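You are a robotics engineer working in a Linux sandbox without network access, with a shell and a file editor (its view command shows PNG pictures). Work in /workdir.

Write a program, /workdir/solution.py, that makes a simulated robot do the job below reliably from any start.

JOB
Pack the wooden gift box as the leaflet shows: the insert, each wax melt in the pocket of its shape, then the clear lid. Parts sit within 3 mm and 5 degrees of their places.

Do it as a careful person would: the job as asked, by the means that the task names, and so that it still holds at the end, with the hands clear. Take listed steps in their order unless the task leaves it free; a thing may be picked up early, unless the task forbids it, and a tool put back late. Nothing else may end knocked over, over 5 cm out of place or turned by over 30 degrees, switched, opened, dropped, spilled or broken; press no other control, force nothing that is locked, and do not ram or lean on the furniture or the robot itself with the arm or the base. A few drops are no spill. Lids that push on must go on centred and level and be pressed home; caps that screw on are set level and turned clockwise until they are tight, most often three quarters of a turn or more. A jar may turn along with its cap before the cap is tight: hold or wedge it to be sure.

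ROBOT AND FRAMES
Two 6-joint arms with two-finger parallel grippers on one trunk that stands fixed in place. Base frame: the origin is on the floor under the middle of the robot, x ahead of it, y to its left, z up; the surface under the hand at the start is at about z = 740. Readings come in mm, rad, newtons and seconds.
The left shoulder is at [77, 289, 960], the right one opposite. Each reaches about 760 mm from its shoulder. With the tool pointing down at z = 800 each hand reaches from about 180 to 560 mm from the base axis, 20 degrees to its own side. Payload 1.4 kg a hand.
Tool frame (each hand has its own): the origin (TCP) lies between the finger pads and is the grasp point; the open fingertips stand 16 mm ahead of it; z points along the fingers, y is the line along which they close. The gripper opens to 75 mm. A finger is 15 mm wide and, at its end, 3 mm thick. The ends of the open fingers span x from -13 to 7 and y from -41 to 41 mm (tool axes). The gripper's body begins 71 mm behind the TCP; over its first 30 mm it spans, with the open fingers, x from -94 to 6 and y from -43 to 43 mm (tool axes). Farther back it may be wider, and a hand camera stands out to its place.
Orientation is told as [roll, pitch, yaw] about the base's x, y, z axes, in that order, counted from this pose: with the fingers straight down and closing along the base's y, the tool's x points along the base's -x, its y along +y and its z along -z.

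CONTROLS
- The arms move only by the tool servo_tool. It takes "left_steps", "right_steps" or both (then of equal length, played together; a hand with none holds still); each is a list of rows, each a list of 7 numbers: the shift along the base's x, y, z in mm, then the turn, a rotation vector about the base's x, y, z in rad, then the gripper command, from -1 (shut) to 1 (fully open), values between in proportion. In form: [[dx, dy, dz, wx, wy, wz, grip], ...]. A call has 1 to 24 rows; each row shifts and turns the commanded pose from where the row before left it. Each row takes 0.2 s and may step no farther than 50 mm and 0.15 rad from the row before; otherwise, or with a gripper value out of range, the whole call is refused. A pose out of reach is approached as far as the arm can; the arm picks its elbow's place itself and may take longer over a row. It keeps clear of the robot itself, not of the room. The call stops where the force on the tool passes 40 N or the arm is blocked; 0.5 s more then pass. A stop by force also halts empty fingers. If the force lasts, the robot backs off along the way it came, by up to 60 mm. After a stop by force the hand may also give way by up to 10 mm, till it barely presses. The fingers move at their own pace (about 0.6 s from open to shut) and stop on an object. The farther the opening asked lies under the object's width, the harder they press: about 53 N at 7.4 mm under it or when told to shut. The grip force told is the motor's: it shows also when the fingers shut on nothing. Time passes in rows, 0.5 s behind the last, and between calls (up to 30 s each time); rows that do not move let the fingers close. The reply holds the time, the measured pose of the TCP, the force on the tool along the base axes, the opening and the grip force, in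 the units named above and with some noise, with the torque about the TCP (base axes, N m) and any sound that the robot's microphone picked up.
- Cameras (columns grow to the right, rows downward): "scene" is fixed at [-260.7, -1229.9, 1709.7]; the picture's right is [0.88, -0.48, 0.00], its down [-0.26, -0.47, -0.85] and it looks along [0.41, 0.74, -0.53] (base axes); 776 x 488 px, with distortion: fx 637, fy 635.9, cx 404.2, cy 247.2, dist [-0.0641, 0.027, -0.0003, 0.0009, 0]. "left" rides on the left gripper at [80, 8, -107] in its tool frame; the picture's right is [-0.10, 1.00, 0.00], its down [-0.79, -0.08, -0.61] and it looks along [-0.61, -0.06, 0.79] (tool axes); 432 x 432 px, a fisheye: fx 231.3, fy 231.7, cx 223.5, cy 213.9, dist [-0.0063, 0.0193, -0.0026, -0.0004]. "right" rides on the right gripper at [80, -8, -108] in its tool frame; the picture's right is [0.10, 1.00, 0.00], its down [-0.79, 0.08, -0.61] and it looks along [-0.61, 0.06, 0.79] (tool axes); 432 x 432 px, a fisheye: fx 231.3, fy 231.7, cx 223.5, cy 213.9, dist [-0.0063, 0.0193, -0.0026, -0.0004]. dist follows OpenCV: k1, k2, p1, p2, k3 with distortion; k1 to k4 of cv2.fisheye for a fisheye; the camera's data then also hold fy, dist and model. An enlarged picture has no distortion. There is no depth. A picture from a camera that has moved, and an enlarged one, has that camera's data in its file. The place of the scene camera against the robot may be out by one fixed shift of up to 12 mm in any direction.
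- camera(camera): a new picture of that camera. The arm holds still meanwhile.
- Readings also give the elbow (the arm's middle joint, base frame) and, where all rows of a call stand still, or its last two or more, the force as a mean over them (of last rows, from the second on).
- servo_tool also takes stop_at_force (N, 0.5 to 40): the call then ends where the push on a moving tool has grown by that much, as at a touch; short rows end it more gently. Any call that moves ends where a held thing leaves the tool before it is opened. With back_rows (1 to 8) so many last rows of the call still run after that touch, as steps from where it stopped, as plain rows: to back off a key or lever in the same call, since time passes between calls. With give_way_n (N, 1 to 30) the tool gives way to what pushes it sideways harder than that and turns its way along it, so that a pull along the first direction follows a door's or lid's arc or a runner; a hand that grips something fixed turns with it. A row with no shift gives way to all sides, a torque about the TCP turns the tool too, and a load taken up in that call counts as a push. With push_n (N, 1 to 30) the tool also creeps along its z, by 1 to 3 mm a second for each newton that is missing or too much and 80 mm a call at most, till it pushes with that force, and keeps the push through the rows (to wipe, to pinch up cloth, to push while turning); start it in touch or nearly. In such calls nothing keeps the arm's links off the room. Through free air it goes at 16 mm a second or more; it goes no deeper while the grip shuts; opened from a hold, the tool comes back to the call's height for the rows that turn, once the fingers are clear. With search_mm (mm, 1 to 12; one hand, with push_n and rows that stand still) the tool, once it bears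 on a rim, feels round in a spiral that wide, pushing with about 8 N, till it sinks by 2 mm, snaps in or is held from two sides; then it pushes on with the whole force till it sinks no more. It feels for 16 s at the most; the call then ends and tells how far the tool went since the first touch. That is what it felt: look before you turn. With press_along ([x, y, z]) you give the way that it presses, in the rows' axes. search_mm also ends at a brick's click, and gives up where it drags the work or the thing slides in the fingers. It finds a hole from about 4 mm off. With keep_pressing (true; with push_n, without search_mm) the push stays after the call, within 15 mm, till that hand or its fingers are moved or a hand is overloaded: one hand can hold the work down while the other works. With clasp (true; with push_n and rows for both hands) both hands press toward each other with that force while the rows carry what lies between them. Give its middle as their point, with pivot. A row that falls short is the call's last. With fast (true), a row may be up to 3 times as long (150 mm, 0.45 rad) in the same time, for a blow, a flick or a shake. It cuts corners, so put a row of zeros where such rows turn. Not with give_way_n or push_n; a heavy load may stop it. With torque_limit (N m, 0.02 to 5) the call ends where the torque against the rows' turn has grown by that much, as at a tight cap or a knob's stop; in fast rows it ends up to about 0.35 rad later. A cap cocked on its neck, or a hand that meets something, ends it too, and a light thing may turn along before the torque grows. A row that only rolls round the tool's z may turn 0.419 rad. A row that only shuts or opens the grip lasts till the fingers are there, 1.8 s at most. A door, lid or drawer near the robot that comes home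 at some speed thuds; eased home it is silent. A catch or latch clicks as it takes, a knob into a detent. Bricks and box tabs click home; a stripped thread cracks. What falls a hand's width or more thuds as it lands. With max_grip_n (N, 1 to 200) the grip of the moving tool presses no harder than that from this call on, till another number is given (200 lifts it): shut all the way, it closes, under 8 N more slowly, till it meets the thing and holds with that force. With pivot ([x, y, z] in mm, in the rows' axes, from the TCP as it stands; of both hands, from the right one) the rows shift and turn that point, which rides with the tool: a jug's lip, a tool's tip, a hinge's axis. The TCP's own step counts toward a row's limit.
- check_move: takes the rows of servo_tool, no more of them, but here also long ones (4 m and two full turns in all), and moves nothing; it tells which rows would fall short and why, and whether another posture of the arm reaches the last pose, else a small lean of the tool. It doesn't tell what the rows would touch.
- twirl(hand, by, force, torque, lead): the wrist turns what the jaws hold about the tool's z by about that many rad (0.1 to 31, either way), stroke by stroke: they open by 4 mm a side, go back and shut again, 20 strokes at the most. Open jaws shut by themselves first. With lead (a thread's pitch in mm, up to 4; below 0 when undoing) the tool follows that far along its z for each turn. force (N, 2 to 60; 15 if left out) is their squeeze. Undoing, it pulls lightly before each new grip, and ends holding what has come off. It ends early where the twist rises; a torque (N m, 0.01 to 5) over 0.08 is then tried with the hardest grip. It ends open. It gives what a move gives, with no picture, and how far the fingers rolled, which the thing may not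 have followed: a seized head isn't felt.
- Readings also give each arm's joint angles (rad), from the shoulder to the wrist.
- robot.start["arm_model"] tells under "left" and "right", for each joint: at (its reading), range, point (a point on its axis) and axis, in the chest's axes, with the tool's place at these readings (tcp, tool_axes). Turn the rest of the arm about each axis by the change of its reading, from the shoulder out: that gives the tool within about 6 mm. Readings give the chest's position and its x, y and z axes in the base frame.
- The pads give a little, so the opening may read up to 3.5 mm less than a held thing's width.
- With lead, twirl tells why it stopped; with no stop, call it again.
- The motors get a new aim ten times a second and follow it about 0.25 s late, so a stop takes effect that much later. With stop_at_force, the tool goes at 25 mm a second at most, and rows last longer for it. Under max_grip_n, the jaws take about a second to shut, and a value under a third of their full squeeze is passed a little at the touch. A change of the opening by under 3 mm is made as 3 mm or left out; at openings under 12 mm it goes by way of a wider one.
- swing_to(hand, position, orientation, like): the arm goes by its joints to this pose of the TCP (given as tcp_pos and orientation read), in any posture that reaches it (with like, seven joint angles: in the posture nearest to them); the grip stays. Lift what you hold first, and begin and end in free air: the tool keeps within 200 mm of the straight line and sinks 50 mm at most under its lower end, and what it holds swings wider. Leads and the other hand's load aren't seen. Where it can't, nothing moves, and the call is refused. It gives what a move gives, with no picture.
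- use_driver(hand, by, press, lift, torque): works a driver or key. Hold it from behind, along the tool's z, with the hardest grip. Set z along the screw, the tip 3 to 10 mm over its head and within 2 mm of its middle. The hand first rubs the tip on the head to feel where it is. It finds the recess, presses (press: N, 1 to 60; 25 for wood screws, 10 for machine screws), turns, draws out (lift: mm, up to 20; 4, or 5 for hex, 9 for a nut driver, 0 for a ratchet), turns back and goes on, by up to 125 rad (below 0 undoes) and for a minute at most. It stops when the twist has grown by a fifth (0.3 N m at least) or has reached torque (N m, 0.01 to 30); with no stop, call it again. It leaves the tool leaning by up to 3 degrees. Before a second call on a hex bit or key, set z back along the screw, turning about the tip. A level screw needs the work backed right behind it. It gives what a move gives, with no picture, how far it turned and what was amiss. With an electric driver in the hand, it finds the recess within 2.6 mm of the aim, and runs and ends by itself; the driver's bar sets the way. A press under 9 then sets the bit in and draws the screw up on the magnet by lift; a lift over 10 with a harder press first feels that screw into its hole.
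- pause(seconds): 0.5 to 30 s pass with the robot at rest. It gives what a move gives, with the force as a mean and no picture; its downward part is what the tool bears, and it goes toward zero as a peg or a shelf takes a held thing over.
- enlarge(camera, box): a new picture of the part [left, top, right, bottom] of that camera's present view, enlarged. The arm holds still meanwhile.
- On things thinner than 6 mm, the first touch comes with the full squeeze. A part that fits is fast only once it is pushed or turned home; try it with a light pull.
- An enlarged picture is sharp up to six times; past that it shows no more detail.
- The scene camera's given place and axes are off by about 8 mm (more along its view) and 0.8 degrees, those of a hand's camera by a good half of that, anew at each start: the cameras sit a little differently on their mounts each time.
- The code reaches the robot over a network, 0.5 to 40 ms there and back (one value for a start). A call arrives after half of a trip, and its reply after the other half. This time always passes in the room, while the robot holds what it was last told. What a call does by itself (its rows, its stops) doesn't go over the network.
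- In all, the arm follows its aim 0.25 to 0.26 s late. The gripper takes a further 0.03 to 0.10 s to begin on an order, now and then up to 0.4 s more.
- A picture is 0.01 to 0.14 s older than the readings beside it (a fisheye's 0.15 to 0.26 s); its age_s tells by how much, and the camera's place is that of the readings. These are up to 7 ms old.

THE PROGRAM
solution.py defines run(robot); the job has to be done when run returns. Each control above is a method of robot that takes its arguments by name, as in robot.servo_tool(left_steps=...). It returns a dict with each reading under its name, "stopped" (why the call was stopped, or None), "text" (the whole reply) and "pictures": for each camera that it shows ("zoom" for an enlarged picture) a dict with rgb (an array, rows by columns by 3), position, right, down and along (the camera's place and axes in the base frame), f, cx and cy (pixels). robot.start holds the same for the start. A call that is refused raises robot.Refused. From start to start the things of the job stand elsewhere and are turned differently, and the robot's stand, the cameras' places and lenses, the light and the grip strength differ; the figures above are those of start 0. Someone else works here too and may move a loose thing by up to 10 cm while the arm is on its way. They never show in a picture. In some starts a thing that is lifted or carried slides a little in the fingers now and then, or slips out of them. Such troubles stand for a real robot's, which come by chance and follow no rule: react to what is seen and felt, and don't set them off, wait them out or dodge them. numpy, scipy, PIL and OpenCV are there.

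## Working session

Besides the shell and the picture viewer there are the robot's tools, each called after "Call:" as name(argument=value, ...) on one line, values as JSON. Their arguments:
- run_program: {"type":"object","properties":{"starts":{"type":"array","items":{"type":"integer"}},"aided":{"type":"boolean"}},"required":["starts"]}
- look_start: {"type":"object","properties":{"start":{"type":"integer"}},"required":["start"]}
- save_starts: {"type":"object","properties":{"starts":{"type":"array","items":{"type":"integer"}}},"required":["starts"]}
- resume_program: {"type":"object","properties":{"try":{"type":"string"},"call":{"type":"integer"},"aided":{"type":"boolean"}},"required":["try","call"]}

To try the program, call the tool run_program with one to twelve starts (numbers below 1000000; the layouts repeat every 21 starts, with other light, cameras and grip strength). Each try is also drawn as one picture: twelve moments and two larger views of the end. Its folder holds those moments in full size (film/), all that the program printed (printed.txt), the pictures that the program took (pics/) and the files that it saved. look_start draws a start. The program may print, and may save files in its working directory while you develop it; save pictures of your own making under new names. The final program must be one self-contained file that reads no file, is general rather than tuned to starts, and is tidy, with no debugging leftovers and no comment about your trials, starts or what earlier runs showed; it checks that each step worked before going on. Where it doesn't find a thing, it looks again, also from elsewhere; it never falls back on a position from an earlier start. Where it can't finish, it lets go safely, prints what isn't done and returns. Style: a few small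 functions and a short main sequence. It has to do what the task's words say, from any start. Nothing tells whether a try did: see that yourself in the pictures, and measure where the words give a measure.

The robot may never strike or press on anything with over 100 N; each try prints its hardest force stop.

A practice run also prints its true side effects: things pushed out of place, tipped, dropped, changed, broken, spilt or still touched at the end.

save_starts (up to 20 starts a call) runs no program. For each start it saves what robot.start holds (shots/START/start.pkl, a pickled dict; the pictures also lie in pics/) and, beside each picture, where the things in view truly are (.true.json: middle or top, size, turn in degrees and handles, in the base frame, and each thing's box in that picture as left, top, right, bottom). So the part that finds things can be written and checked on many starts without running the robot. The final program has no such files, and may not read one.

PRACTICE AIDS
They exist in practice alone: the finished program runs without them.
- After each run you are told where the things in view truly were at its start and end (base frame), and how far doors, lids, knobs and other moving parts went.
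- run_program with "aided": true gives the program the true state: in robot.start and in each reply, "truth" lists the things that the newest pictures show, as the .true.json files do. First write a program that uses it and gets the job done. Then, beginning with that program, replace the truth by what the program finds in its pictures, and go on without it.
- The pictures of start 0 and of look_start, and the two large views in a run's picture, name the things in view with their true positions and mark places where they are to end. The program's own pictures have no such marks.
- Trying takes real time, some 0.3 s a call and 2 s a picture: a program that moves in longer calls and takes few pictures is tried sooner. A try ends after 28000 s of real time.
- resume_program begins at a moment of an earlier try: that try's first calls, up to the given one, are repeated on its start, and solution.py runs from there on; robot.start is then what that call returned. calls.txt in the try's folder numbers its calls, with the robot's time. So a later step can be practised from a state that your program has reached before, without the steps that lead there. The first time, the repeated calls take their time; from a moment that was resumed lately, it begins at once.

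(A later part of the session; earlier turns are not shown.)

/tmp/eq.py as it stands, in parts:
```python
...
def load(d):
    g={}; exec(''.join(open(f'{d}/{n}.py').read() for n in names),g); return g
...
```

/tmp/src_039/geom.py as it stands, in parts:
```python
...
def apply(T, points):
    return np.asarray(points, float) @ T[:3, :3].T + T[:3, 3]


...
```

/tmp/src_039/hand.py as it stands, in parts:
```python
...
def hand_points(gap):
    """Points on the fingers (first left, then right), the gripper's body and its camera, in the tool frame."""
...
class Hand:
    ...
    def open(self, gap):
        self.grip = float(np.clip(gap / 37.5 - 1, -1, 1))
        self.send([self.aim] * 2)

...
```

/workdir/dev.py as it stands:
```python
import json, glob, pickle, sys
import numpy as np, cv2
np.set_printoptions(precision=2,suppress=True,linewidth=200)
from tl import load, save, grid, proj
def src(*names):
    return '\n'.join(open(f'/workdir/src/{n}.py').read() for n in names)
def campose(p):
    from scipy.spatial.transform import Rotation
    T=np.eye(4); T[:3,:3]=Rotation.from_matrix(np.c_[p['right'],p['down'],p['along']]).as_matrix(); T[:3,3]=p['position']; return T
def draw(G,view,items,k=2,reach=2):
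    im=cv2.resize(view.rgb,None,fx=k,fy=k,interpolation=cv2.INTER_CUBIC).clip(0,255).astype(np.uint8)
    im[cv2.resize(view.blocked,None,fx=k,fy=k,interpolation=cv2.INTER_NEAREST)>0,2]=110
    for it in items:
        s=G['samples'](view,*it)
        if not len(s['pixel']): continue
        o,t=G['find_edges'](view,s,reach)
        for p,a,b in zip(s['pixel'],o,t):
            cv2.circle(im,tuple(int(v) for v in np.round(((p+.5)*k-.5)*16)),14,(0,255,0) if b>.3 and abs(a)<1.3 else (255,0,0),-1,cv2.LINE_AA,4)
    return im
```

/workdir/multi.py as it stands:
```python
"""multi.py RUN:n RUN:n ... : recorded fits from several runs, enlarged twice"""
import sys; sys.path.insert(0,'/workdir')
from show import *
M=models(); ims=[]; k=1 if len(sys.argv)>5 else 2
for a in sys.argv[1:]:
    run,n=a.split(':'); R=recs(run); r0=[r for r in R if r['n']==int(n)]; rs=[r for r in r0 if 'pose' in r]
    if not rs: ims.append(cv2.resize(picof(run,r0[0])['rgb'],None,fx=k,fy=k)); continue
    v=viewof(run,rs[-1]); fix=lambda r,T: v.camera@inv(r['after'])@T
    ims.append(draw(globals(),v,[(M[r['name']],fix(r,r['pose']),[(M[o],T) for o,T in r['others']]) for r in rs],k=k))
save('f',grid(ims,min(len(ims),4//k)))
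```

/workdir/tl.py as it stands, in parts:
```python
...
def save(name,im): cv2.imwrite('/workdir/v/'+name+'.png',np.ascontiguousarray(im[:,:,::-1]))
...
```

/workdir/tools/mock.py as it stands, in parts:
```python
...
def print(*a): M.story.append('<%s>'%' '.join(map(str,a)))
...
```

Call:
run_program(starts=[100,101,103,105,110,111,113,114,116,118], aided=true)

```text
start 100: the program ran to its end; ended at 555 s after 376 calls; force stops 0; side effects: none; picture: runs/039_start100/film.png
truly, at the start (base frame, mm): cream box insert middle [463.0, -106.0, 754.0], turned -5.0 degrees; pink heart wax melt middle [350.0, 299.0, 751.0], turned 126.0 degrees; orange hexagon wax melt middle [454.0, 103.0, 751.0], turned -156.0 degrees; yellow star wax melt middle [388.0, 155.0, 751.0], turned -65.0 degrees; blue drop wax melt middle [345.0, 2.0, 751.0], turned -74.0 degrees; green square wax melt middle [348.0, 65.0, 751.0], turned -80.0 degrees; purple triangle wax melt middle [416.0, 239.0, 751.0], turned -75.0 degrees; clear ribboned lid middle [500.0, 359.0, 767.0], turned 1.0 degrees; wooden gift box middle [568.0, 125.0, 749.0], turned -90.0 degrees; mould funnel middle [423.0, 515.0, 754.0], turned -80.0 degrees; pink mould half middle [528.0, 520.0, 786.0], turned -70.0 degrees; yellow mould band middle [393.0, 615.0, 746.0], turned -99.0 degrees
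truly, at the end (base frame, mm): cream box insert middle [564.0, 126.0, 760.0], turned -90.0 degrees; pink heart wax melt middle [594.0, 188.0, 761.0], turned -90.0 degrees; orange hexagon wax melt middle [595.0, 127.0, 761.0], turned -150.0 degrees; yellow star wax melt middle [597.0, 65.0, 761.0], turned -90.0 degrees; blue drop wax melt middle [533.0, 189.0, 761.0], turned -90.0 degrees; green square wax melt middle [531.0, 127.0, 761.0], turned 0.0 degrees; purple triangle wax melt middle [535.0, 64.0, 761.0], turned -91.0 degrees; clear ribboned lid middle [564.0, 126.0, 773.0], turned -90.0 degrees; mould funnel middle [423.0, 515.0, 754.0], turned -80.0 degrees; pink mould half middle [528.0, 520.0, 786.0], turned -70.0 degrees; yellow mould band middle [393.0, 615.0, 746.0], turned -99.0 degrees; red mould band middle [393.0, 715.0, 746.0], turned -85.0 degrees; steel mould foot middle [508.0, 665.0, 757.0], turned -90.0 degrees; wooden gift box middle [565.0, 125.0, 749.0], turned -90.0 degrees
the insert has moved

start 101: the program ran to its end; ended at 630 s after 399 calls; force stops 0; side effects: none; picture: runs/039_start101/film.png
truly, at the start (base frame, mm): cream box insert middle [551.0, -183.0, 754.0], turned 12.0 degrees; pink heart wax melt middle [329.0, 217.0, 751.0], turned 167.0 degrees; orange hexagon wax melt middle [359.0, 81.0, 751.0], turned -19.0 degrees; yellow star wax melt middle [333.0, -51.0, 751.0], turned -56.0 degrees; blue drop wax melt middle [439.0, 49.0, 751.0], turned 46.0 degrees; green square wax melt middle [373.0, -141.0, 751.0], turned 171.0 degrees; purple triangle wax melt middle [417.0, -65.0, 751.0], turned 105.0 degrees; clear ribboned lid middle [512.0, 243.0, 767.0], turned 7.0 degrees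; mould funnel middle [423.0, 415.0, 754.0], turned -80.0 degrees; wooden gift box middle [568.0, 25.0, 749.0], turned -90.0 degrees; pink mould half middle [528.0, 420.0, 786.0], turned -70.0 degrees; yellow mould band middle [393.0, 515.0, 746.0], turned -99.0 degrees
truly, at the end (base frame, mm): cream box insert middle [539.0, 25.0, 760.0], turned -89.0 degrees; pink heart wax melt middle [570.0, 88.0, 761.0], turned -89.0 degrees; orange hexagon wax melt middle [572.0, 25.0, 761.0], turned -30.0 degrees; yellow star wax melt middle [574.0, -36.0, 761.0], turned -88.0 degrees; blue drop wax melt middle [509.0, 86.0, 761.0], turned -89.0 degrees; green square wax melt middle [507.0, 25.0, 761.0], turned -88.0 degrees; purple triangle wax melt middle [506.0, -41.0, 761.0], turned 152.0 degrees; clear ribboned lid middle [539.0, 26.0, 773.0], turned -89.0 degrees; mould funnel middle [423.0, 415.0, 754.0], turned -80.0 degrees; yellow mould band middle [393.0, 515.0, 746.0], turned -99.0 degrees; pink mould half middle [528.0, 420.0, 786.0], turned -70.0 degrees; red mould band middle [393.0, 615.0, 746.0], turned -85.0 degrees; steel mould foot middle [508.0, 565.0, 757.0], turned -90.0 degrees; blue mould band middle [423.0, 715.0, 746.0], turned -78.0 degrees; pink mould half middle [528.0, 705.0, 786.0], turned 75.0 degrees

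start 103: the program ran to its end; ended at 790 s after 481 calls; force stops 0; side effects: none; picture: runs/039_start103/film.png
truly, at the start (base frame, mm): cream box insert middle [616.0, -217.0, 754.0], turned 2.0 degrees; pink heart wax melt middle [464.0, -159.0, 751.0], turned -171.0 degrees; orange hexagon wax melt middle [405.0, 81.0, 751.0], turned 65.0 degrees; yellow star wax melt middle [424.0, -24.0, 751.0], turned 53.0 degrees; blue drop wax melt middle [396.0, 227.0, 751.0], turned -164.0 degrees; green square wax melt middle [407.0, -209.0, 751.0], turned -12.0 degrees; purple triangle wax melt middle [458.0, -95.0, 751.0], turned 154.0 degrees; clear ribboned lid middle [568.0, 180.0, 767.0], turned 3.0 degrees; mould funnel middle [473.0, 365.0, 754.0], turned -80.0 degrees; pink mould half middle [578.0, 370.0, 786.0], turned -70.0 degrees; yellow mould band middle [443.0, 465.0, 746.0], turned -99.0 degrees; wooden gift box middle [618.0, -25.0, 749.0], turned -90.0 degrees
truly, at the end (base frame, mm): cream box insert middle [590.0, -28.0, 760.0], turned -96.0 degrees; pink heart wax melt middle [627.0, 30.0, 761.0], turned -97.0 degrees; orange hexagon wax melt middle [622.0, -32.0, 761.0], turned 24.0 degrees; yellow star wax melt middle [614.0, -91.0, 761.0], turned 48.0 degrees; blue drop wax melt middle [568.0, 36.0, 761.0], turned -96.0 degrees; green square wax melt middle [559.0, -26.0, 761.0], turned -6.0 degrees; purple triangle wax melt middle [549.0, -90.0, 761.0], turned 145.0 degrees; clear ribboned lid middle [592.0, -28.0, 773.0], turned -96.0 degrees; yellow mould band middle [443.0, 465.0, 746.0], turned -99.0 degrees; mould funnel middle [473.0, 365.0, 754.0], turned -80.0 degrees; red mould band middle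 [443.0, 565.0, 746.0], turned -85.0 degrees; pink mould half middle [578.0, 370.0, 786.0], turned -70.0 degrees; steel mould foot middle [558.0, 515.0, 757.0], turned -90.0 degrees; blue mould band middle [473.0, 665.0, 746.0], turned -78.0 degrees; pink mould half middle [578.0, 655.0, 786.0], turned 75.0 degrees
the square has moved
the insert isn't where it was

start 105: the program ran to its end; ended at 605 s after 394 calls; force stops 0; side effects: none; picture: runs/039_start105/film.png
truly, at the start (base frame, mm): cream box insert middle [518.0, -296.0, 754.0], turned -5.0 degrees; pink heart wax melt middle [434.0, -168.0, 751.0], turned 159.0 degrees; orange hexagon wax melt middle [388.0, 204.0, 751.0], turned -90.0 degrees; yellow star wax melt middle [366.0, 34.0, 751.0], turned -151.0 degrees; blue drop wax melt middle [416.0, -91.0, 751.0], turned -172.0 degrees; green square wax melt middle [349.0, -142.0, 751.0], turned -12.0 degrees; purple triangle wax melt middle [452.0, -22.0, 751.0], turned 25.0 degrees; clear ribboned lid middle [527.0, 157.0, 767.0], turned -90.0 degrees; mould funnel middle [423.0, 315.0, 754.0], turned -80.0 degrees; pink mould half middle [528.0, 320.0, 786.0], turned -70.0 degrees; yellow mould band middle [393.0, 415.0, 746.0], turned -99.0 degrees; wooden gift box middle [568.0, -75.0, 749.0], turned -90.0 degrees
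truly, at the end (base frame, mm): cream box insert middle [563.0, -77.0, 760.0], turned -90.0 degrees; pink heart wax melt middle [594.0, -16.0, 761.0], turned -91.0 degrees; orange hexagon wax melt middle [594.0, -78.0, 761.0], turned -91.0 degrees; yellow star wax melt middle [596.0, -141.0, 761.0], turned -161.0 degrees; blue drop wax melt middle [533.0, -15.0, 761.0], turned -90.0 degrees; green square wax melt middle [530.0, -77.0, 761.0], turned 1.0 degrees; purple triangle wax melt middle [528.0, -136.0, 761.0], turned 29.0 degrees; clear ribboned lid middle [564.0, -77.0, 773.0], turned 90.0 degrees; yellow mould band middle [393.0, 415.0, 746.0], turned -99.0 degrees; mould funnel middle [423.0, 315.0, 754.0], turned -80.0 degrees; red mould band middle [393.0, 515.0, 746.0], turned -85.0 degrees; pink mould half middle [528.0, 320.0, 786.0], turned -70.0 degrees; steel mould foot middle [508.0, 465.0, 757.0], turned -90.0 degrees; blue mould band middle [423.0, 615.0, 746.0], turned -78.0 degrees; pink mould half middle [528.0, 605.0, 786.0], turned 75.0 degrees; pin stand middle [513.0, 700.0, 767.0], turned -90.0 degrees

start 110: the program ran to its end; ended at 746 s after 448 calls; force stops 0; side effects: none; picture: runs/039_start110/film.png
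truly, at the start (base frame, mm): cream box insert middle [576.0, -174.0, 754.0], turned 1.0 degrees; pink heart wax melt middle [518.0, -65.0, 751.0], turned 177.0 degrees; orange hexagon wax melt middle [469.0, 232.0, 751.0], turned -32.0 degrees; yellow star wax melt middle [486.0, 51.0, 751.0], turned 85.0 degrees; blue drop wax melt middle [524.0, 126.0, 751.0], turned -87.0 degrees; green square wax melt middle [431.0, -170.0, 751.0], turned 78.0 degrees; purple triangle wax melt middle [450.0, -18.0, 751.0], turned 21.0 degrees; clear ribboned lid middle [644.0, 262.0, 767.0], turned 16.0 degrees; mould funnel middle [523.0, 415.0, 754.0], turned -80.0 degrees
truly, at the end (base frame, mm): cream box insert middle [665.0, 32.0, 760.0], turned -85.0 degrees; pink heart wax melt middle [690.0, 96.0, 761.0], turned -86.0 degrees; orange hexagon wax melt middle [697.0, 35.0, 761.0], turned -25.0 degrees; yellow star wax melt middle [700.0, -26.0, 761.0], turned 60.0 degrees; blue drop wax melt middle [629.0, 91.0, 761.0], turned -85.0 degrees; green square wax melt middle [632.0, 29.0, 761.0], turned 95.0 degrees; purple triangle wax melt middle [636.0, -30.0, 761.0], turned 35.0 degrees; clear ribboned lid middle [666.0, 33.0, 773.0], turned -85.0 degrees; mould funnel middle [523.0, 415.0, 754.0], turned -80.0 degrees; yellow mould band middle [493.0, 515.0, 746.0], turned -99.0 degrees; red mould band middle [493.0, 615.0, 746.0], turned -85.0 degrees; pink mould half middle [628.0, 420.0, 786.0], turned -70.0 degrees; steel mould foot middle [608.0, 565.0, 757.0], turned -90.0 degrees

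start 111: the program ran to its end; ended at 719 s after 458 calls; force stops 0; side effects: none; picture: runs/039_start111/film.png
truly, at the start (base frame, mm): cream box insert middle [569.0, -212.0, 754.0], turned 1.0 degrees; pink heart wax melt middle [397.0, 64.0, 751.0], turned -175.0 degrees; orange hexagon wax melt middle [405.0, 131.0, 751.0], turned -28.0 degrees; yellow star wax melt middle [473.0, -12.0, 751.0], turned 55.0 degrees; blue drop wax melt middle [403.0, -69.0, 751.0], turned 165.0 degrees; green square wax melt middle [478.0, -108.0, 751.0], turned 47.0 degrees; purple triangle wax melt middle [484.0, 87.0, 751.0], turned 78.0 degrees; clear ribboned lid middle [597.0, 268.0, 767.0], turned -9.0 degrees; mould funnel middle [473.0, 415.0, 754.0], turned -80.0 degrees; wooden gift box middle [618.0, 25.0, 749.0], turned -90.0 degrees; pink mould half middle [578.0, 420.0, 786.0], turned -70.0 degrees; yellow mould band middle [443.0, 515.0, 746.0], turned -99.0 degrees
truly, at the end (base frame, mm): cream box insert middle [611.0, 28.0, 760.0], turned -88.0 degrees; pink heart wax melt middle [639.0, 91.0, 761.0], turned -89.0 degrees; orange hexagon wax melt middle [643.0, 30.0, 761.0], turned -29.0 degrees; yellow star wax melt middle [644.0, -31.0, 761.0], turned 54.0 degrees; blue drop wax melt middle [579.0, 90.0, 761.0], turned -88.0 degrees; green square wax melt middle [579.0, 28.0, 761.0], turned 92.0 degrees; purple triangle wax melt middle [579.0, -32.0, 761.0], turned 31.0 degrees; clear ribboned lid middle [613.0, 28.0, 773.0], turned -88.0 degrees; mould funnel middle [473.0, 415.0, 754.0], turned -80.0 degrees; yellow mould band middle [443.0, 515.0, 746.0], turned -99.0 degrees; pink mould half middle [578.0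, 420.0, 786.0], turned -70.0 degrees; red mould band middle [443.0, 615.0, 746.0], turned -85.0 degrees; steel mould foot middle [558.0, 565.0, 757.0], turned -90.0 degrees; blue mould band middle [473.0, 715.0, 746.0], turned -78.0 degrees

start 113: the program ran to its end; ended at 1028 s after 652 calls; force stops 0; side effects: none; picture: runs/039_start113/film.png
truly, at the start (base frame, mm): cream box insert middle [615.0, -217.0, 754.0], turned -3.0 degrees; pink heart wax melt middle [485.0, 8.0, 751.0], turned 118.0 degrees; orange hexagon wax melt middle [430.0, 195.0, 751.0], turned -70.0 degrees; yellow star wax melt middle [421.0, -74.0, 751.0], turned -43.0 degrees; blue drop wax melt middle [444.0, -156.0, 751.0], turned 130.0 degrees; green square wax melt middle [424.0, -249.0, 751.0], turned -57.0 degrees; purple triangle wax melt middle [472.0, 79.0, 751.0], turned 123.0 degrees; clear ribboned lid middle [595.0, 200.0, 767.0], turned -1.0 degrees; wooden gift box middle [618.0, -25.0, 749.0], turned -90.0 degrees; mould funnel middle [473.0, 365.0, 754.0], turned -80.0 degrees; pink mould half middle [578.0, 370.0, 786.0], turned -70.0 degrees; yellow mould band middle [443.0, 465.0, 746.0], turned -99.0 degrees
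truly, at the end (base frame, mm): cream box insert middle [602.0, -14.0, 760.0], turned -89.0 degrees; pink heart wax melt middle [632.0, 49.0, 761.0], turned -89.0 degrees; orange hexagon wax melt middle [634.0, -14.0, 761.0], turned -90.0 degrees; yellow star wax melt middle [637.0, -75.0, 761.0], turned -89.0 degrees; blue drop wax melt middle [571.0, 48.0, 761.0], turned -89.0 degrees; green square wax melt middle [570.0, -14.0, 761.0], turned -89.0 degrees; purple triangle wax melt middle [569.0, -80.0, 761.0], turned 151.0 degrees; clear ribboned lid middle [604.0, -13.0, 773.0], turned -89.0 degrees; yellow mould band middle [443.0, 465.0, 746.0], turned -99.0 degrees; mould funnel middle [473.0, 365.0, 754.0], turned -80.0 degrees; red mould band middle [443.0, 565.0, 746.0], turned -85.0 degrees; pink mould half middle [578.0, 370.0, 786.0], turned -70.0 degrees; steel mould foot middle [558.0, 515.0, 757.0], turned -90.0 degrees; blue mould band middle [473.0, 665.0, 746.0], turned -78.0 degrees; pink mould half middle [578.0, 655.0, 786.0], turned 75.0 degrees
stopped in row 7 (right hand): the held thing left the tool; the commanded pose is now the measured one
the hexagon isn't where it was
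stopped in row 12 (right hand): the held thing left the tool; the commanded pose is now the measured one

start 114: the program ran to its end; ended at 621 s after 413 calls; force stops 0; side effects: none; picture: runs/039_start114/film.png
truly, at the start (base frame, mm): cream box insert middle [364.0, -195.0, 754.0], turned -2.0 degrees; pink heart wax melt middle [291.0, -87.0, 751.0], turned 72.0 degrees; orange hexagon wax melt middle [246.0, 166.0, 751.0], turned 11.0 degrees; yellow star wax melt middle [330.0, 102.0, 751.0], turned -6.0 degrees; blue drop wax melt middle [302.0, -27.0, 751.0], turned 97.0 degrees; green square wax melt middle [236.0, 29.0, 751.0], turned 180.0 degrees; purple triangle wax melt middle [234.0, 98.0, 751.0], turned 142.0 degrees; clear ribboned lid middle [423.0, 260.0, 767.0], turned 15.0 degrees; wooden gift box middle [468.0, 25.0, 749.0], turned -90.0 degrees; pink mould half middle [428.0, 420.0, 786.0], turned -70.0 degrees; mould funnel middle [323.0, 415.0, 754.0], turned -80.0 degrees; yellow mould band middle [293.0, 515.0, 746.0], turned -99.0 degrees; leaflet middle [680.0, 9.0, 873.0], turned -90.0 degrees; steel mould foot middle [408.0, 565.0, 757.0], turned -90.0 degrees
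truly, at the end (base frame, mm): cream box insert middle [460.0, 19.0, 760.0], turned -91.0 degrees; pink heart wax melt middle [491.0, 80.0, 761.0], turned -92.0 degrees; orange hexagon wax melt middle [492.0, 18.0, 761.0], turned -31.0 degrees; yellow star wax melt middle [492.0, -42.0, 761.0], turned -19.0 degrees; blue drop wax melt middle [430.0, 81.0, 761.0], turned -90.0 degrees; green square wax melt middle [428.0, 18.0, 761.0], turned -91.0 degrees; purple triangle wax melt middle [426.0, -47.0, 761.0], turned 149.0 degrees; clear ribboned lid middle [461.0, 20.0, 773.0], turned -90.0 degrees; mould funnel middle [323.0, 415.0, 754.0], turned -80.0 degrees; pink mould half middle [428.0, 420.0, 786.0], turned -70.0 degrees; yellow mould band middle [293.0, 515.0, 746.0], turned -99.0 degrees; steel mould foot middle [408.0, 565.0, 757.0], turned -90.0 degrees; red mould band middle [293.0, 615.0, 746.0], turned -85.0 degrees; blue mould band middle [323.0, 715.0, 746.0], turned -78.0 degrees; pink mould half middle [428.0, 705.0, 786.0], turned 75.0 degrees; leaflet middle [682.0, 565.0, 873.0], turned -90.0 degrees

start 116: the program ran to its end; ended at 593 s after 415 calls; force stops 0; side effects: none; picture: runs/039_start116/film.png
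truly, at the start (base frame, mm): cream box insert middle [542.0, -162.0, 754.0], turned -179.0 degrees; pink heart wax melt middle [421.0, -23.0, 751.0], turned -87.0 degrees; orange hexagon wax melt middle [425.0, 69.0, 751.0], turned 13.0 degrees; yellow star wax melt middle [389.0, 210.0, 751.0], turned 0.0 degrees; blue drop wax melt middle [457.0, 142.0, 751.0], turned -22.0 degrees; green square wax melt middle [399.0, -100.0, 751.0], turned -118.0 degrees; purple triangle wax melt middle [341.0, 10.0, 751.0], turned -16.0 degrees; clear ribboned lid middle [548.0, 314.0, 767.0], turned -10.0 degrees; wooden gift box middle [568.0, 75.0, 749.0], turned -90.0 degrees; mould funnel middle [423.0, 465.0, 754.0], turned -80.0 degrees; pink mould half middle [528.0, 470.0, 786.0], turned -70.0 degrees
truly, at the end (base frame, mm): cream box insert middle [563.0, 78.0, 760.0], turned -90.0 degrees; pink heart wax melt middle [595.0, 140.0, 761.0], turned -91.0 degrees; orange hexagon wax melt middle [595.0, 77.0, 761.0], turned 33.0 degrees; yellow star wax melt middle [595.0, 18.0, 761.0], turned -18.0 degrees; blue drop wax melt middle [534.0, 140.0, 761.0], turned -93.0 degrees; green square wax melt middle [531.0, 78.0, 761.0], turned -90.0 degrees; purple triangle wax melt middle [529.0, 20.0, 761.0], turned 30.0 degrees; clear ribboned lid middle [564.0, 78.0, 773.0], turned -90.0 degrees; mould funnel middle [423.0, 465.0, 754.0], turned -80.0 degrees; yellow mould band middle [393.0, 565.0, 746.0], turned -99.0 degrees; pink mould half middle [528.0, 470.0, 786.0], turned -70.0 degrees; red mould band middle [393.0, 665.0, 746.0], turned -85.0 degrees; steel mould foot middle [508.0, 615.0, 757.0], turned -90.0 degrees; blue mould band middle [423.0, 765.0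, 746.0], turned -78.0 degrees

start 118: the program ran to its end; ended at 699 s after 437 calls; force stops 0; side effects: none; picture: runs/039_start118/film.png
truly, at the start (base frame, mm): cream box insert middle [493.0, -232.0, 754.0], turned -5.0 degrees; pink heart wax melt middle [427.0, -4.0, 751.0], turned 123.0 degrees; orange hexagon wax melt middle [385.0, 90.0, 751.0], turned 63.0 degrees; yellow star wax melt middle [347.0, -239.0, 751.0], turned 101.0 degrees; blue drop wax melt middle [393.0, 250.0, 751.0], turned 112.0 degrees; green square wax melt middle [335.0, -84.0, 751.0], turned -93.0 degrees; purple triangle wax melt middle [340.0, -26.0, 751.0], turned 139.0 degrees; clear ribboned lid middle [559.0, 211.0, 767.0], turned 94.0 degrees; mould funnel middle [423.0, 365.0, 754.0], turned -80.0 degrees; wooden gift box middle [568.0, -25.0, 749.0], turned -90.0 degrees; pink mould half middle [528.0, 370.0, 786.0], turned -70.0 degrees; yellow mould band middle [393.0, 465.0, 746.0], turned -99.0 degrees
truly, at the end (base frame, mm): cream box insert middle [562.0, -25.0, 760.0], turned -89.0 degrees; pink heart wax melt middle [591.0, 37.0, 761.0], turned -89.0 degrees; orange hexagon wax melt middle [594.0, -24.0, 761.0], turned 31.0 degrees; yellow star wax melt middle [594.0, -88.0, 761.0], turned 127.0 degrees; blue drop wax melt middle [531.0, 36.0, 761.0], turned -89.0 degrees; green square wax melt middle [530.0, -27.0, 761.0], turned -89.0 degrees; purple triangle wax melt middle [529.0, -92.0, 761.0], turned 151.0 degrees; clear ribboned lid middle [564.0, -25.0, 773.0], turned 91.0 degrees; mould funnel middle [423.0, 365.0, 754.0], turned -80.0 degrees; yellow mould band middle [393.0, 465.0, 746.0], turned -99.0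 degrees; red mould band middle [393.0, 565.0, 746.0], turned -85.0 degrees; pink mould half middle [524.0, 370.0, 786.0], turned -70.0 degrees; steel mould foot middle [508.0, 515.0, 757.0], turned -90.0 degrees; blue mould band middle [423.0, 665.0, 746.0], turned -78.0 degrees; pink mould half middle [528.0, 655.0, 786.0], turned 75.0 degrees
```

```bash
cd /workdir && ls runs/039_start118 && python3 tools/sum.py 039 | cut -c1-200 | awk '{printf "%s%s", ($0 ~ /^039/ ? "\n" : " |"), $0}' | sed 's/ leave//g; s/#[0-9]*//g' | cut -c1-900
```

```text
calls.txt
film
film.png
log.txt
pics
printed.txt
rec.pkl
solution.py

039_start100 S S  | inseR down  | inseL < the insert has moved>  | inseL in (1.6 3.0)  | starL in (0.8 1.0)  | hexaL in (0.6 5.1)  | hearL in (0.6 5.6)  | triaL in (1.0 7.2)  | squaL in (0.8 3.9)  | dropL in (0.6 0.0)  | inspect  | lidL in (1.7 3.8)  | inspect  | END calls 376 sim 555 cpu 60
039_start101 S S  | inseR in (2.7 14.3) (3.8 14.2) (3.8 15.3) (2.2 11.3) (2.1 5.7)  | starR in (0.8 0.1)  | hexaL in (0.2 6.3)  | hearL in (0.7 4.4)  | triaR in (0.1 -0.1)  | squaL in (0.5 3.7)  | dropL in (0.9 6.8)  | shove  | inspect  | lidL in (1.9 4.6)  | inspect  | END calls 399 sim 630 cpu 76
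039_start103 S S S  | inseR down  | inseR in (1.2 3.0)  | starR in (1.0 1.1)  | hexaR down  | hexaR in (1.3 3.3)  | hearL in (0.6 3.9)  | triaR in (0.3 0.3)  | squaR < the square has moved>  | squaR in (1.2 0.7)  | dropL in (0.5 6.1)  | shove < the insert isn't where it was> S  | shove  | inspect  | lidL down  | lidL in (1.4 3.1)  | inspect  | shove  | END calls 481 sim 790 cpu 87
039_start105 S S S  | inseR in (2.0 5.6)  | starR down  | starR in (1.0 6.1)  | hexaR in (0.6 0.3)  | hearR in (0.6 0.1)  | triaR in (0.5 2.8)  | squaR in (1.2 1.8)  | dropR in (0.3 2.3)  | inspect  | lidL down  | lidR in (1.0 4.5)  | inspect  | END calls 394 sim 605 cpu 64
039_start110 S S S S S  | shove  | inseR in (1.3 12.4) (0.8 4.0)  | starR in (0.7 0.8)  | hexaL in (0.3 5.7)  | hearR down  | hearL in (1.6 5.9)  | triaR in (0.3 2.3)  | squaR in (0.8 2.5)  | dropL in (0.2 3.1)  | shove  | inspect  | shove  | lidL in (0.8 6.1)  | inspect  | shove  | END calls 448 sim 746 cpu 78
039_start111 S S S  | inseR in (2.4 5.8)  | starR down  | starR in (1.7 9.0) (1.9 8.9) (2.3 9.0) (1.8 8.1) (1.2 10.0) (5.6 11.1) (0.8 3.8)  | hexaL in (0.7 5.7)  | hearL in (0.7 3.5)  | triaR in (1.0 5.6)  | squaL in (1.1 1.6)  | dropL in (0.8 0.8)  | shove  | inspect  | lidL in (1.1 9.6)  | inspect  | shove  | END calls 458 sim 719 cpu 79
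039_start113 S S S  | inseR down  | inseR in < stopped in row 7 (right hand): the held thing left the tool; the c> S  | inseL in (1.5 3.9)  | starR in (0.7 0.4)  | hexaL < the hexagon isn't where it was> S  | hexaR down  | hexaR in (0.7 3.2)  | hearL down  | hearL in (1.2 5.9)  | triaR down  | triaR in (0.5 -0.4)  | squaR in < stopped in row 12 (right hand): the held thing left the tool; the> S  | squaR in (0.4 4.8)  | dropR down  | dropL in (0.4 2.0)  | shove  | inspect  | lidL in (2.0 8.5)  | inspect  | shove  | END calls 652 sim 1028 cpu 102
039_start114 S S S S S S S  | inseR in (2.3 4.0)  | starR in (0.6 0.2)  | hexaR in (0.4 0.5)  | hearL in (1.1 0.4)  | triaR in (0.8 0.4)  | squaL in (0.8 5.3)  | dropL in (0.8 1.1)  | inspect  | lidL in (1.4 1.9)  | inspect  | END calls 413 sim 621 cpu 66
039_start116 S S  | inseR down  | inseL in (2.0 4.2)  | starL in (0.7 2.3)  | hexaL in (1.1 5.3)  | hearL in (0.4 2.6)  | triaL in (0.4 5.2)  | squaL in (0.9 0.4)  | dropL in (0.6 5.5)  | inspect  | lidL in (2.0 2.7)  | inspect  | END calls 415 sim 593 cpu 65
039_start118 S S S S  | inseR in (5.1 4.4)  | starR in (0.5 1.6)  | hexaR in (1.1 5.5)  | hearR down  | hearL in (0.8 3.5)  | triaR in (0.4 0.5)  | squaR in (1.3 0.6)  | dropL down  | dropL in (0.7 1.9)  | shove  | inspect  | lidL in (0.7 3.4)  | inspect  | shove  | END calls 437 sim 699 cpu 75
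```

```bash
cd /workdir && grep -n -A40 'PICK.*lid' runs/039_start118/log.txt | grep -v swoop | cut -c1-150 | head -60; grep -n 'plan' runs/039_start118/log.txt | tail -4
```

```text
352:PICK #375 t574 left lid  
353-  travel r [-0.9  0.1  3.5] stretch 348
354-  travel l [2.3 1.8 0.3] stretch 498
355-  #383 lid ok 0.83(9) f230 [561.  211.8 739.4] yaw -86.8 tilt 0.1 true [559.0, 211.0] z740.0 yaw 94.0 tilt 0
356-  settle x3 [-0.1  0.4  0.5] 0.3deg F [-3.7 -0.6 -1.9]
357-  #387 lid ok 0.84(7) f230 [559.8 209.1 738.3] yaw -86.8 tilt 0.2 true [559.0, 211.0] z740.0 yaw 94.0 tilt 0
358-  settle x4 [0.2 0.4 0.3] 0.4deg F [-9.6 -1.5  1.4]
359-  #392 lid ok 0.79(7) f230 [559.4 211.4 738.2] yaw -86.4 tilt 0.3 true [559.0, 211.0] z740.0 yaw 94.0 tilt 0
360-  settle x2 [-0.4 -0.8  0.2] 0.2deg F [5.5 0.5 0.8]
361-  #395 lid ok 0.78(7) f230 [559.2 211.1 738.6] yaw -86.1 tilt 0.1 true [559.0, 211.0] z740.0 yaw 94.0 tilt 0
362-  shut gap 17.6 35.4
363-  #398 lid ok 0.79(7) f230 [555.3 211.2 754.1] yaw -86.2 tilt 1.0 true [555.0, 211.0] z755.0 yaw 94.0 tilt 1
364- plan left width 18 lean 48 head -86>-91 
365-PUT_IN #398 t617 left lid 
366-  travel l [-2.5  2.3 -7.8] stretch 507
367-  #403 lid ok 0.79(7) f230 [538.2 -22.1 790.2] yaw -91.1 tilt 0.8 true [537.0, -18.0] z784.0 yaw 89.0 tilt 2
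368-  #403 insert ok 0.83(9) f230 [538.  -30.8 746.7] yaw -90.4 tilt 0.0 true [536.0, -26.0] z746.0 yaw -90.0 tilt 0
369-  misfit 10.3 39.2 45.1 [-9.2 -0.2 42.2] [-0.6  1.2 -0.7]
370-  settle x3 [-2.3  1.6 -4.3] 0.9deg F [-1.5  1.9 -4. ]
371-  #407 lid ok 0.80(7) f230 [536.2 -28.  767.1] yaw -90.6 tilt 1.0 true [533.0, -24.0] z763.0 yaw 90.0 tilt 2
372-  #407 insert ok 0.78(7) f230 [538.7 -31.1 746.1] yaw -90.5 tilt 0.0 true [536.0, -26.0] z746.0 yaw -90.0 tilt 0
373-  misfit 4.7 18.6 23.3 [-2.8 -3.7 20.9] [-0.8  0.8  0. ]
376-  #410 lid ok 0.78(7) f230 [541.3 -31.4 761.2] yaw -90.7 tilt 0.1 true [538.0, -28.0] z761.0 yaw 90.0 tilt 1
377-  #410 insert ok 0.78(7) f230 [538.1 -30.4 745.3] yaw -90.4 tilt 0.1 true [536.0, -26.0] z746.0 yaw -90.0 tilt 0
378-  misfit 2.9 15.8 16.8 [ 1.7  1.8 16.3] [ 0.2 -0.1 -0.2]
380-  #412 lid ok 0.87(2) f230 [538.3 -30.3 749.2] yaw -90.6 tilt 0.5 true [537.0, -27.0] z746.0 yaw 90.0 tilt 1
381-  #412 insert ok 0.68(7) f230 [537.7 -30.9 746.7] yaw -90.6 tilt 0.0 true [536.0, -26.0] z746.0 yaw -90.0 tilt 0
382-  misfit 0.7 1.2 3.4 [-0.2 -0.5  2.3] [-0.4  0.3 -0. ]
383-LEAVE #412 t642 left lid
384-  #414 lid ok 0.92(2) f230 [538.  -29.9 745.4] yaw -90.3 tilt 0.8 true [536.0, -26.0] z746.0 yaw 90.0 tilt 0
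385-  #414 insert ok 0.70(7) f230 [536.8 -30.8 745.1] yaw -90.5 tilt 0.1 true [536.0, -26.0] z746.0 yaw -90.0 tilt 0
386-  misfit 0.9 -1.2 1.9 [-0.4  0.   0.3] [ 0.  -0.8  0.3]
387-INSPECT #415 t647
388-  travel l [4.3 1.4 7.9] stretch 352
389-  travel r [ 1.2  0.8 12.8] stretch 472
390-  #421 insert ok 0.72(9) f230 [536.8 -26.7 745.9] yaw -90.9 tilt 0.0 true [536.0, -26.0] z746.0 yaw -90.0 tilt 0
391-  #422 insert ok 0.73(7) f339 [537.2 -26.2 746.1] yaw -91.0 tilt 0.1 true [536.0, -26.0] z746.0 yaw -90.0 tilt 0
392-  #423 lid ok 0.85(7) f230 [537.4 -26.5 745.1] yaw -91.2 tilt 1.2 true [536.0, -26.0] z746.0 yaw 90.0 tilt 0
300: plan left width 28 lean 24 head -58>-15 
310: plan left width 27 lean 24 head -57>-15 
351: plan left width 18 lean 48 head -87>-91 
364: plan left width 18 lean 48 head -86>-91 
```

```bash
cd /workdir && cat > /tmp/mould.py <<'E'
import sys,glob,pickle; sys.path.insert(0,'/workdir')
from dev import *
exec(src('geom','fit','parts','things','spot','arm','hand'))
np.set_printoptions(precision=0,suppress=True,linewidth=200)
for d in sorted(sum([glob.glob(f'/workdir/runs/{a}*') for a in sys.argv[1:]],[])):
    try: A=pickle.load(open(d+'/rec.pkl','rb'))
    except Exception: continue
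    last={}; out=[]; m=None
    for r in A:
        for t in r['truth'] or []:
            if ('mould' in t['name'] or 'leaflet' in t['name']) and t['centre'][1]<560:
                k=t['name']; c=np.array(t['centre'][:2])
                if k in last and 1.5<np.linalg.norm(c-last[k][0])<100: out.append(f"{k} moved {c-last[k][0]} between #{last[k][1]} and #{r['n']}")
                last[k]=c,r['n']
                if k=='pink mould half' and m is None: m=t
    best=(999,)
    if m:
        for r in A:
            P=apply(r['hand'],np.concatenate(hand_points(r['gap']))); dd=np.maximum(np.linalg.norm(P[:,:2]-m['centre'][:2],axis=1),0); ok=P[:,2]<850
            if ok.any() and dd[ok].min()<best[0]: best=(round(dd[ok].min()),r['n'],P[ok][dd[ok].argmin()]-[*m['centre'][:2],0])
    print(d.split('/')[-1],out,best)
print(m)
E
python3 /tmp/mould.py 030 037 038 039
```

```text
030_start21 [] (147, 431, array([  12., -146.,  827.]))
030_start22 [] (118, 331, array([ -32., -113.,  847.]))
030_start23 [] (158, 477, array([  -4., -158.,  834.]))
030_start25 [] (115, 348, array([-70., -91., 842.]))
030_start26 [] (139, 493, array([  19., -137.,  834.]))
030_start28 [] (67, 155, array([-31., -60., 838.]))
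030_start31 [] (125, 184, array([-105.,  -67.,  848.]))
030_start33 [] (113, 434, array([ -37., -106.,  839.]))
037_start43 [] (117, 624, array([ -32., -112.,  846.]))
037_start53 [] (124, 798, array([   8., -123.,  811.]))
037_start54 [] (112, 654, array([ -37., -106.,  840.]))
037_start58 [] (150, 337, array([-131.,  -74.,  850.]))
037_start59 [] (152, 379, array([-124.,  -87.,  817.]))
037_start61 [] (179, 358, array([ -39., -175.,  831.]))
038_start58 [] (140, 680, array([ -13., -140.,  831.]))
038_start61 [] (152, 819, array([ -67., -136.,  850.]))
038_start63 [] (131, 806, array([ -42., -124.,  816.]))
038_start68 [] (133, 384, array([ -22., -131.,  839.]))
038_start69 [] (118, 627, array([ -21., -117.,  828.]))
038_start72 [] (96, 716, array([ 21., -94., 831.]))
039_start100 [] (140, 332, array([ -11., -140.,  834.]))
039_start101 [] (149, 370, array([ -77., -127.,  848.]))
039_start103 [] (143, 430, array([ -68., -126.,  843.]))
039_start105 [] (147, 328, array([  14., -146.,  827.]))
039_start110 [] (137, 395, array([  20., -136.,  835.]))
039_start111 [] (123, 410, array([   1., -123.,  811.]))
039_start113 [] (116, 605, array([ -35., -110.,  849.]))
039_start114 [] (133, 382, array([  16., -133.,  843.]))
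039_start116 [] (124, 350, array([   0., -124.,  809.]))
039_start118 ['pink mould half moved [-2.  0.] between #395 and #398'] (3, 395, array([  1.,  -3., 806.]))
{'name': 'pink mould half', 'centre': [528.0, 370.0, 786.0], 'size': [29.0, 50.0, 92.0], 'yaw': -70.0, 'tilt': 0, 'foot_top_z': [740.0, 832.0]}
```

View /workdir/runs/039_start118/film.png

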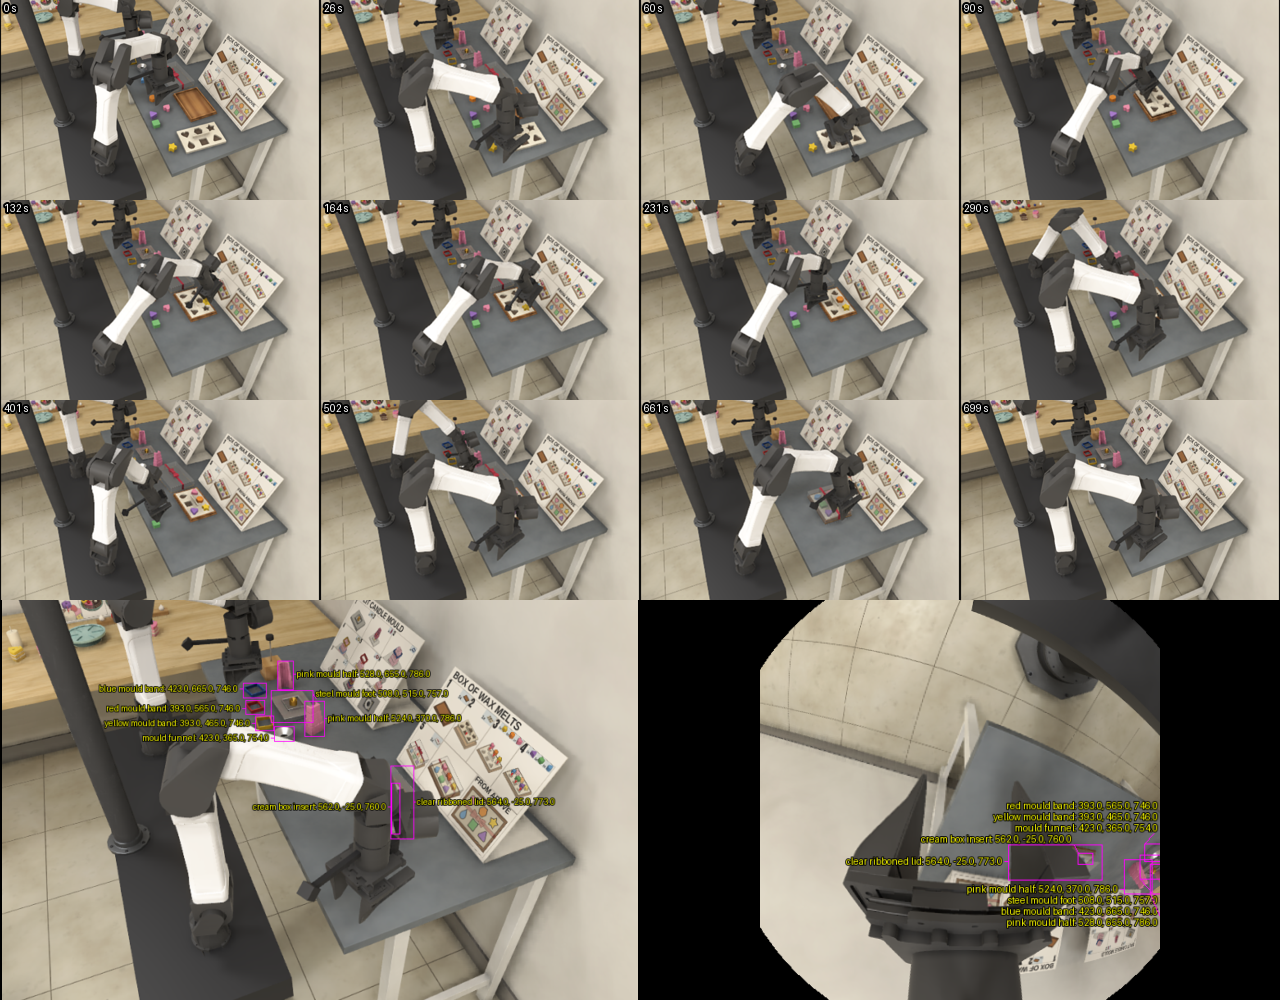

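```bash
cd /workdir && (timeout 280 python3 tools/mock.py 3 0 1 2 3 4 5 6 7 8 9 10 11 12 13 14 15 18 > /tmp/mock_before.txt 2>&1; cut -c1-130 /tmp/mock_before.txt) ; awk '/PUT_IN.*star/{p=1} /LEAVE.*star/{p=0} p' runs/039_start111/log.txt | grep -v 'swoop\|settle\|travel' | cut -c1-135 | sed -n '1,40p'
```

```text
0 203 SSS insR21 staR24 hexR33 heaR0 v heaR36 triR12 squR18 droR30 shove-20 lidL3 v lidR33
1 162 SSSS insR12 staR18 hexR21 heaR27 triR3 squR9 droR18 lidL42
2 178 SS insR45 v insL24 staL36 hexL30 heaL27 triL24 squL24 droL12 shove-20 lidL30
3 164 SSSS insR15 staR15 hexR21 heaR27 triR3 squR9 droL3 lidL33
4 178 SSS insR27 staR30 hexR33 heaR42 triR18 squR24 droR42 shove-40 lidL36 shove40
5 192 S shove-50 insR45 staR42 hexL45 heaL42 triR30 squL36 droL12 v droL27 shove-90 lidL33 shove140 {hit lid}
6 180 SSS insR45 staR45 hexL42 heaL39 triR30 squL36 droL24 shove-80 lidL30 shove80
7 221 SSS insR18 v insR39 staL0 v staR39 hexR45 heaL42 triR27 squR36 droL39 shove-80 lidL39 shove80
8 201 SSS insR39 staR42 hexR45 heaR21 v heaL48 triR30 squR36 droL33 shove-100 lidL36 shove100
9 160 SSSS insR18 staR15 hexL12 heaL0 triR3 squL0 droL0 lidL6
10 183 SSSS insR18 staR21 hexL30 heaR0 v heaL24 triR21 squR15 droR27 lidL33
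11 165 S insR12 v insL33 staL30 hexL24 heaL18 triL18 squL15 droL0 lidL30
12 182 SSSS insR21 staR24 hexR30 heaR36 triR18 squR18 droR24 shove-20 lidL18 v lidR30
13 196 SSSS insR30 staR30 hexR36 heaL36 triR18 squR27 droL0 v droL21 shove-40 lidL39 shove39
14 166 SS insR48 staL36 hexL30 heaL36 triL24 squL18 droL12 shove-20 lidL30
15 no truth for box
18 183 S insR21 v insL27 staL45 hexL42 heaL39 triL33 squL30 droL24 shove-90 lidL27 shove89
PUT_IN #120 t181 right star 
  #124 star ok 0.69(7) f361 [647.1 -40.5 778.4] yaw 52.6 tilt 0.9 true [644.0, -40.0] z776.0 yaw 47.0 tilt 3
  #124 insert ok 0.88(4) f361 [620.2  25.5 745.2] yaw -90.7 tilt 0.2 true [615.0, 24.0] z746.0 yaw -90.0 tilt 0
  misfit 5.9 27.9 28.9 [-5.7  0.6 28.4] [ 0.7  1.2 -0.6]
  #126 star ok 0.74(7) f362 [650.6 -35.1 769.5] yaw 53.2 tilt 0.2 true [647.0, -34.0] z768.0 yaw 47.0 tilt 3
  #126 insert ok 0.92(2) f362 [617.8  24.2 746. ] yaw -90.9 tilt 0.1 true [615.0, 24.0] z746.0 yaw -90.0 tilt 0
  misfit 3.8 19.8 20.0 [ 3.7  0.7 19.9] [-0.3 -0.1  0.1]
  #130 star ok 0.77(7) f363 [651.9 -36.9 765.1] yaw 52.4 tilt 0.5 true [647.0, -36.0] z762.0 yaw 47.0 tilt 3
  #130 insert ok 0.88(2) f363 [620.5  24.5 747.1] yaw -90.9 tilt 0.1 true [615.0, 24.0] z746.0 yaw -90.0 tilt 0
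  misfit 1.2 12.8 13.2 [ 0.9  0.  13. ] [-0.2  0.5 -0.7]
  #135 star ok 0.77(7) f363 [653.9 -36.9 764.5] yaw 52.3 tilt 0.9 true [649.0, -36.0] z763.0 yaw 47.0 tilt 4
  #135 insert ok 0.90(2) f363 [620.1  24.2 746. ] yaw -90.9 tilt 0.0 true [615.0, 24.0] z746.0 yaw -90.0 tilt 0
  misfit 3.4 14.1 14.7 [ 2.8 -1.4 14.4] [-0.8  0.2 -0.8]
  #137 star ok 0.77(7) f362 [652.3 -37.7 758.2] yaw 52.1 tilt 1.2 true [648.0, -36.0] z757.0 yaw 47.0 tilt 4
  #137 insert ok 0.87(7) f362 [619.9  24.1 745.9] yaw -90.7 tilt 0.1 true [616.0, 24.0] z746.0 yaw -90.0 tilt 0
  misfit 1.7 8.1 9.0 [ 1.2 -0.5  8.5] [-0.6  1.1 -1.2]
  #139 star ok 0.72(7) f363 [652.6 -37.6 759. ] yaw 51.9 tilt 1.2 true [648.0, -36.0] z758.0 yaw 47.0 tilt 4
  #139 insert ok 0.86(7) f363 [619.7  24.1 745.9] yaw -90.7 tilt 0.1 true [616.0, 24.0] z746.0 yaw -90.0 tilt 0
  misfit 2.3 9.0 9.8 [ 1.6 -0.8  9.4] [-0.5  1.1 -1.4]
  #141 star ok 0.73(7) f363 [652.5 -37.5 758.6] yaw 51.7 tilt 1.4 true [648.0, -36.0] z757.0 yaw 47.0 tilt 4
  #141 insert ok 0.85(2) f363 [620.1  24.4 746.1] yaw -90.9 tilt 0.1 true [616.0, 24.0] z746.0 yaw -90.0 tilt 0
  misfit 1.9 8.0 8.9 [ 1.2 -0.7  8.5] [-0.5  1.3 -1.4]
  #143 star ok 0.74(7) f363 [652.7 -37.5 759.3] yaw 51.5 tilt 1.4 true [648.0, -36.0] z758.0 yaw 47.0 tilt 4
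  #143 insert ok 0.84(7) f363 [620.   24.5 746. ] yaw -90.9 tilt 0.1 true [616.0, 25.0] z746.0 yaw -90.0 tilt 0
  misfit 2.2 8.9 9.8 [ 1.4 -0.9  9.4] [-0.6  1.2 -1.6]
  #145 star ok 0.72(7) f364 [652.5 -37.4 758.8] yaw 51.3 tilt 1.5 true [648.0, -36.0] z757.0 yaw 47.0 tilt 4
  #145 insert ok 0.86(7) f364 [619.6  24.5 746.5] yaw -90.7 tilt 0.1 true [617.0, 25.0] z746.0 yaw -90.0 tilt 0
  misfit 2.3 8.0 9.0 [ 1.3 -0.9  8.5] [-0.9  1.2 -2.1]
  #147 star ok 0.74(7) f364 [652.7 -37.3 759. ] yaw 51.0 tilt 1.6 true [649.0, -36.0] z758.0 yaw 47.0 tilt 4
  #147 insert ok 0.84(7) f364 [619.9  24.8 746. ] yaw -90.9 tilt 0.1 true [617.0, 25.0] z746.0 yaw -90.0 tilt 0
  misfit 2.4 8.6 9.6 [ 1.3 -1.   9.1] [-0.9  1.1 -2.1]
  #149 star ok 0.79(7) f363 [650.2 -38.  757.6] yaw 51.9 tilt 2.2 true [646.0, -37.0] z755.0 yaw 48.0 tilt 4
  #149 insert ok 0.87(2) f363 [620.4  25.3 746.1] yaw -91.0 tilt 0.1 true [616.0, 25.0] z746.0 yaw -90.0 tilt 0
  misfit 1.6 6.4 8.0 [-1.3  0.3  7.3] [-1.1  2.1 -1.1]
  #151 star ok 0.74(7) f364 [649.4 -38.6 755.8] yaw 51.8 tilt 2.5 true [646.0, -37.0] z755.0 yaw 48.0 tilt 4
  #151 insert ok 0.91(2) f364 [619.5  25.1 745.2] yaw -91.0 tilt 0.1 true [617.0, 25.0] z746.0 yaw -90.0 tilt 0
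  misfit 1.8 6.4 8.1 [-1.4  0.3  7.3] [-1.5  2.1 -1.2]
  #153 star ok 0.85(7) f364 [649.9 -38.2 758.9] yaw 51.4 tilt 2.4 true [646.0, -37.0] z757.0 yaw 48.0 tilt 4
  #153 insert ok 0.86(2) f364 [620.2  25.2 745.9] yaw -91.0 tilt 0.1 true [617.0, 25.0] z746.0 yaw -90.0 tilt 0
  misfit 1.9 7.9 9.6 [-1.4  0.3  8.8] [-1.2  2.1 -1.6]
```

```bash
cd /workdir && awk '/PICK.*star/{n++} n==2&&/PUT_IN/{exit} n>=1' runs/039_start111/log.txt | grep 'star\|shut' | cut -c1-135; python3 multi.py 039_start111:120 039_start111:137 && python3 -c "
from PIL import Image; im=Image.open('v/f.png'); print(im.size); im.thumbnail((1400,1400)); im.save('v/f.png')"
```

```text
PICK #59 t100 right star  
  #63 star ok 0.76(9) f767 [478.6 -11.5 739.8] yaw 54.0 tilt 0.1 true [473.0, -12.0] z740.0 yaw 55.0 tilt 0
  #66 star ok 0.70(7) f1061 [477.4 -10.4 739.9] yaw 53.3 tilt 0.1 true [473.0, -12.0] z740.0 yaw 55.0 tilt 0
  #68 star ok 0.74(7) f1059 [479.6 -10.6 741.1] yaw 53.1 tilt 0.1 true [473.0, -12.0] z740.0 yaw 55.0 tilt 0
  #72 star ok 0.71(7) f1046 [476.5 -11.8 738.8] yaw 53.2 tilt 0.1 true [473.0, -12.0] z740.0 yaw 55.0 tilt 0
  #76 star ok 0.75(7) f1059 [478.2 -11.4 740.3] yaw 51.5 tilt 0.0 true [473.0, -12.0] z740.0 yaw 55.0 tilt 0
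  shut gap 35.6 23.1
  #82 star ok 0.74(7) f1059 [480.1 -10.3 763.2] yaw 51.0 tilt 0.2 true [475.0, -12.0] z764.0 yaw 52.0 tilt 0
PUT_DOWN #82 t130 right star 
  #86 star ok 0.76(9) f996 [496.2 -13.7 772.3] yaw 59.7 tilt 0.7 true [490.0, -16.0] z771.0 yaw 62.0 tilt 0
  #91 star ok 0.72(9) f953 [499.3  -9.9 740. ] yaw 60.7 tilt 0.0 true [495.0, -13.0] z740.0 yaw 62.0 tilt 0
PICK #91 t144 right star  
  #95 star ok 0.90(9) f754 [497.7 -11.5 739.7] yaw 61.1 tilt 0.1 true [495.0, -13.0] z740.0 yaw 62.0 tilt 0
  #98 star ok 0.72(7) f1059 [499.  -12.4 740.1] yaw 61.5 tilt 0.1 true [495.0, -13.0] z740.0 yaw 62.0 tilt 0
  #104 star ok 0.72(7) f1061 [500.8 -10.2 741.1] yaw 60.5 tilt 0.1 true [495.0, -13.0] z740.0 yaw 62.0 tilt 0
  #110 star ok 0.81(7) f1059 [500.7 -12.5 740.1] yaw 61.7 tilt 0.1 true [495.0, -13.0] z740.0 yaw 62.0 tilt 0
  #112 star ok 0.70(7) f1059 [501.2 -10.  741.1] yaw 60.2 tilt 0.1 true [495.0, -13.0] z740.0 yaw 62.0 tilt 0
  shut gap 36.3 20.7
  #120 star ok 0.72(7) f1058 [498.2 -10.  760.2] yaw 60.6 tilt 0.7 true [493.0, -12.0] z761.0 yaw 62.0 tilt 0
(1728, 864)
```

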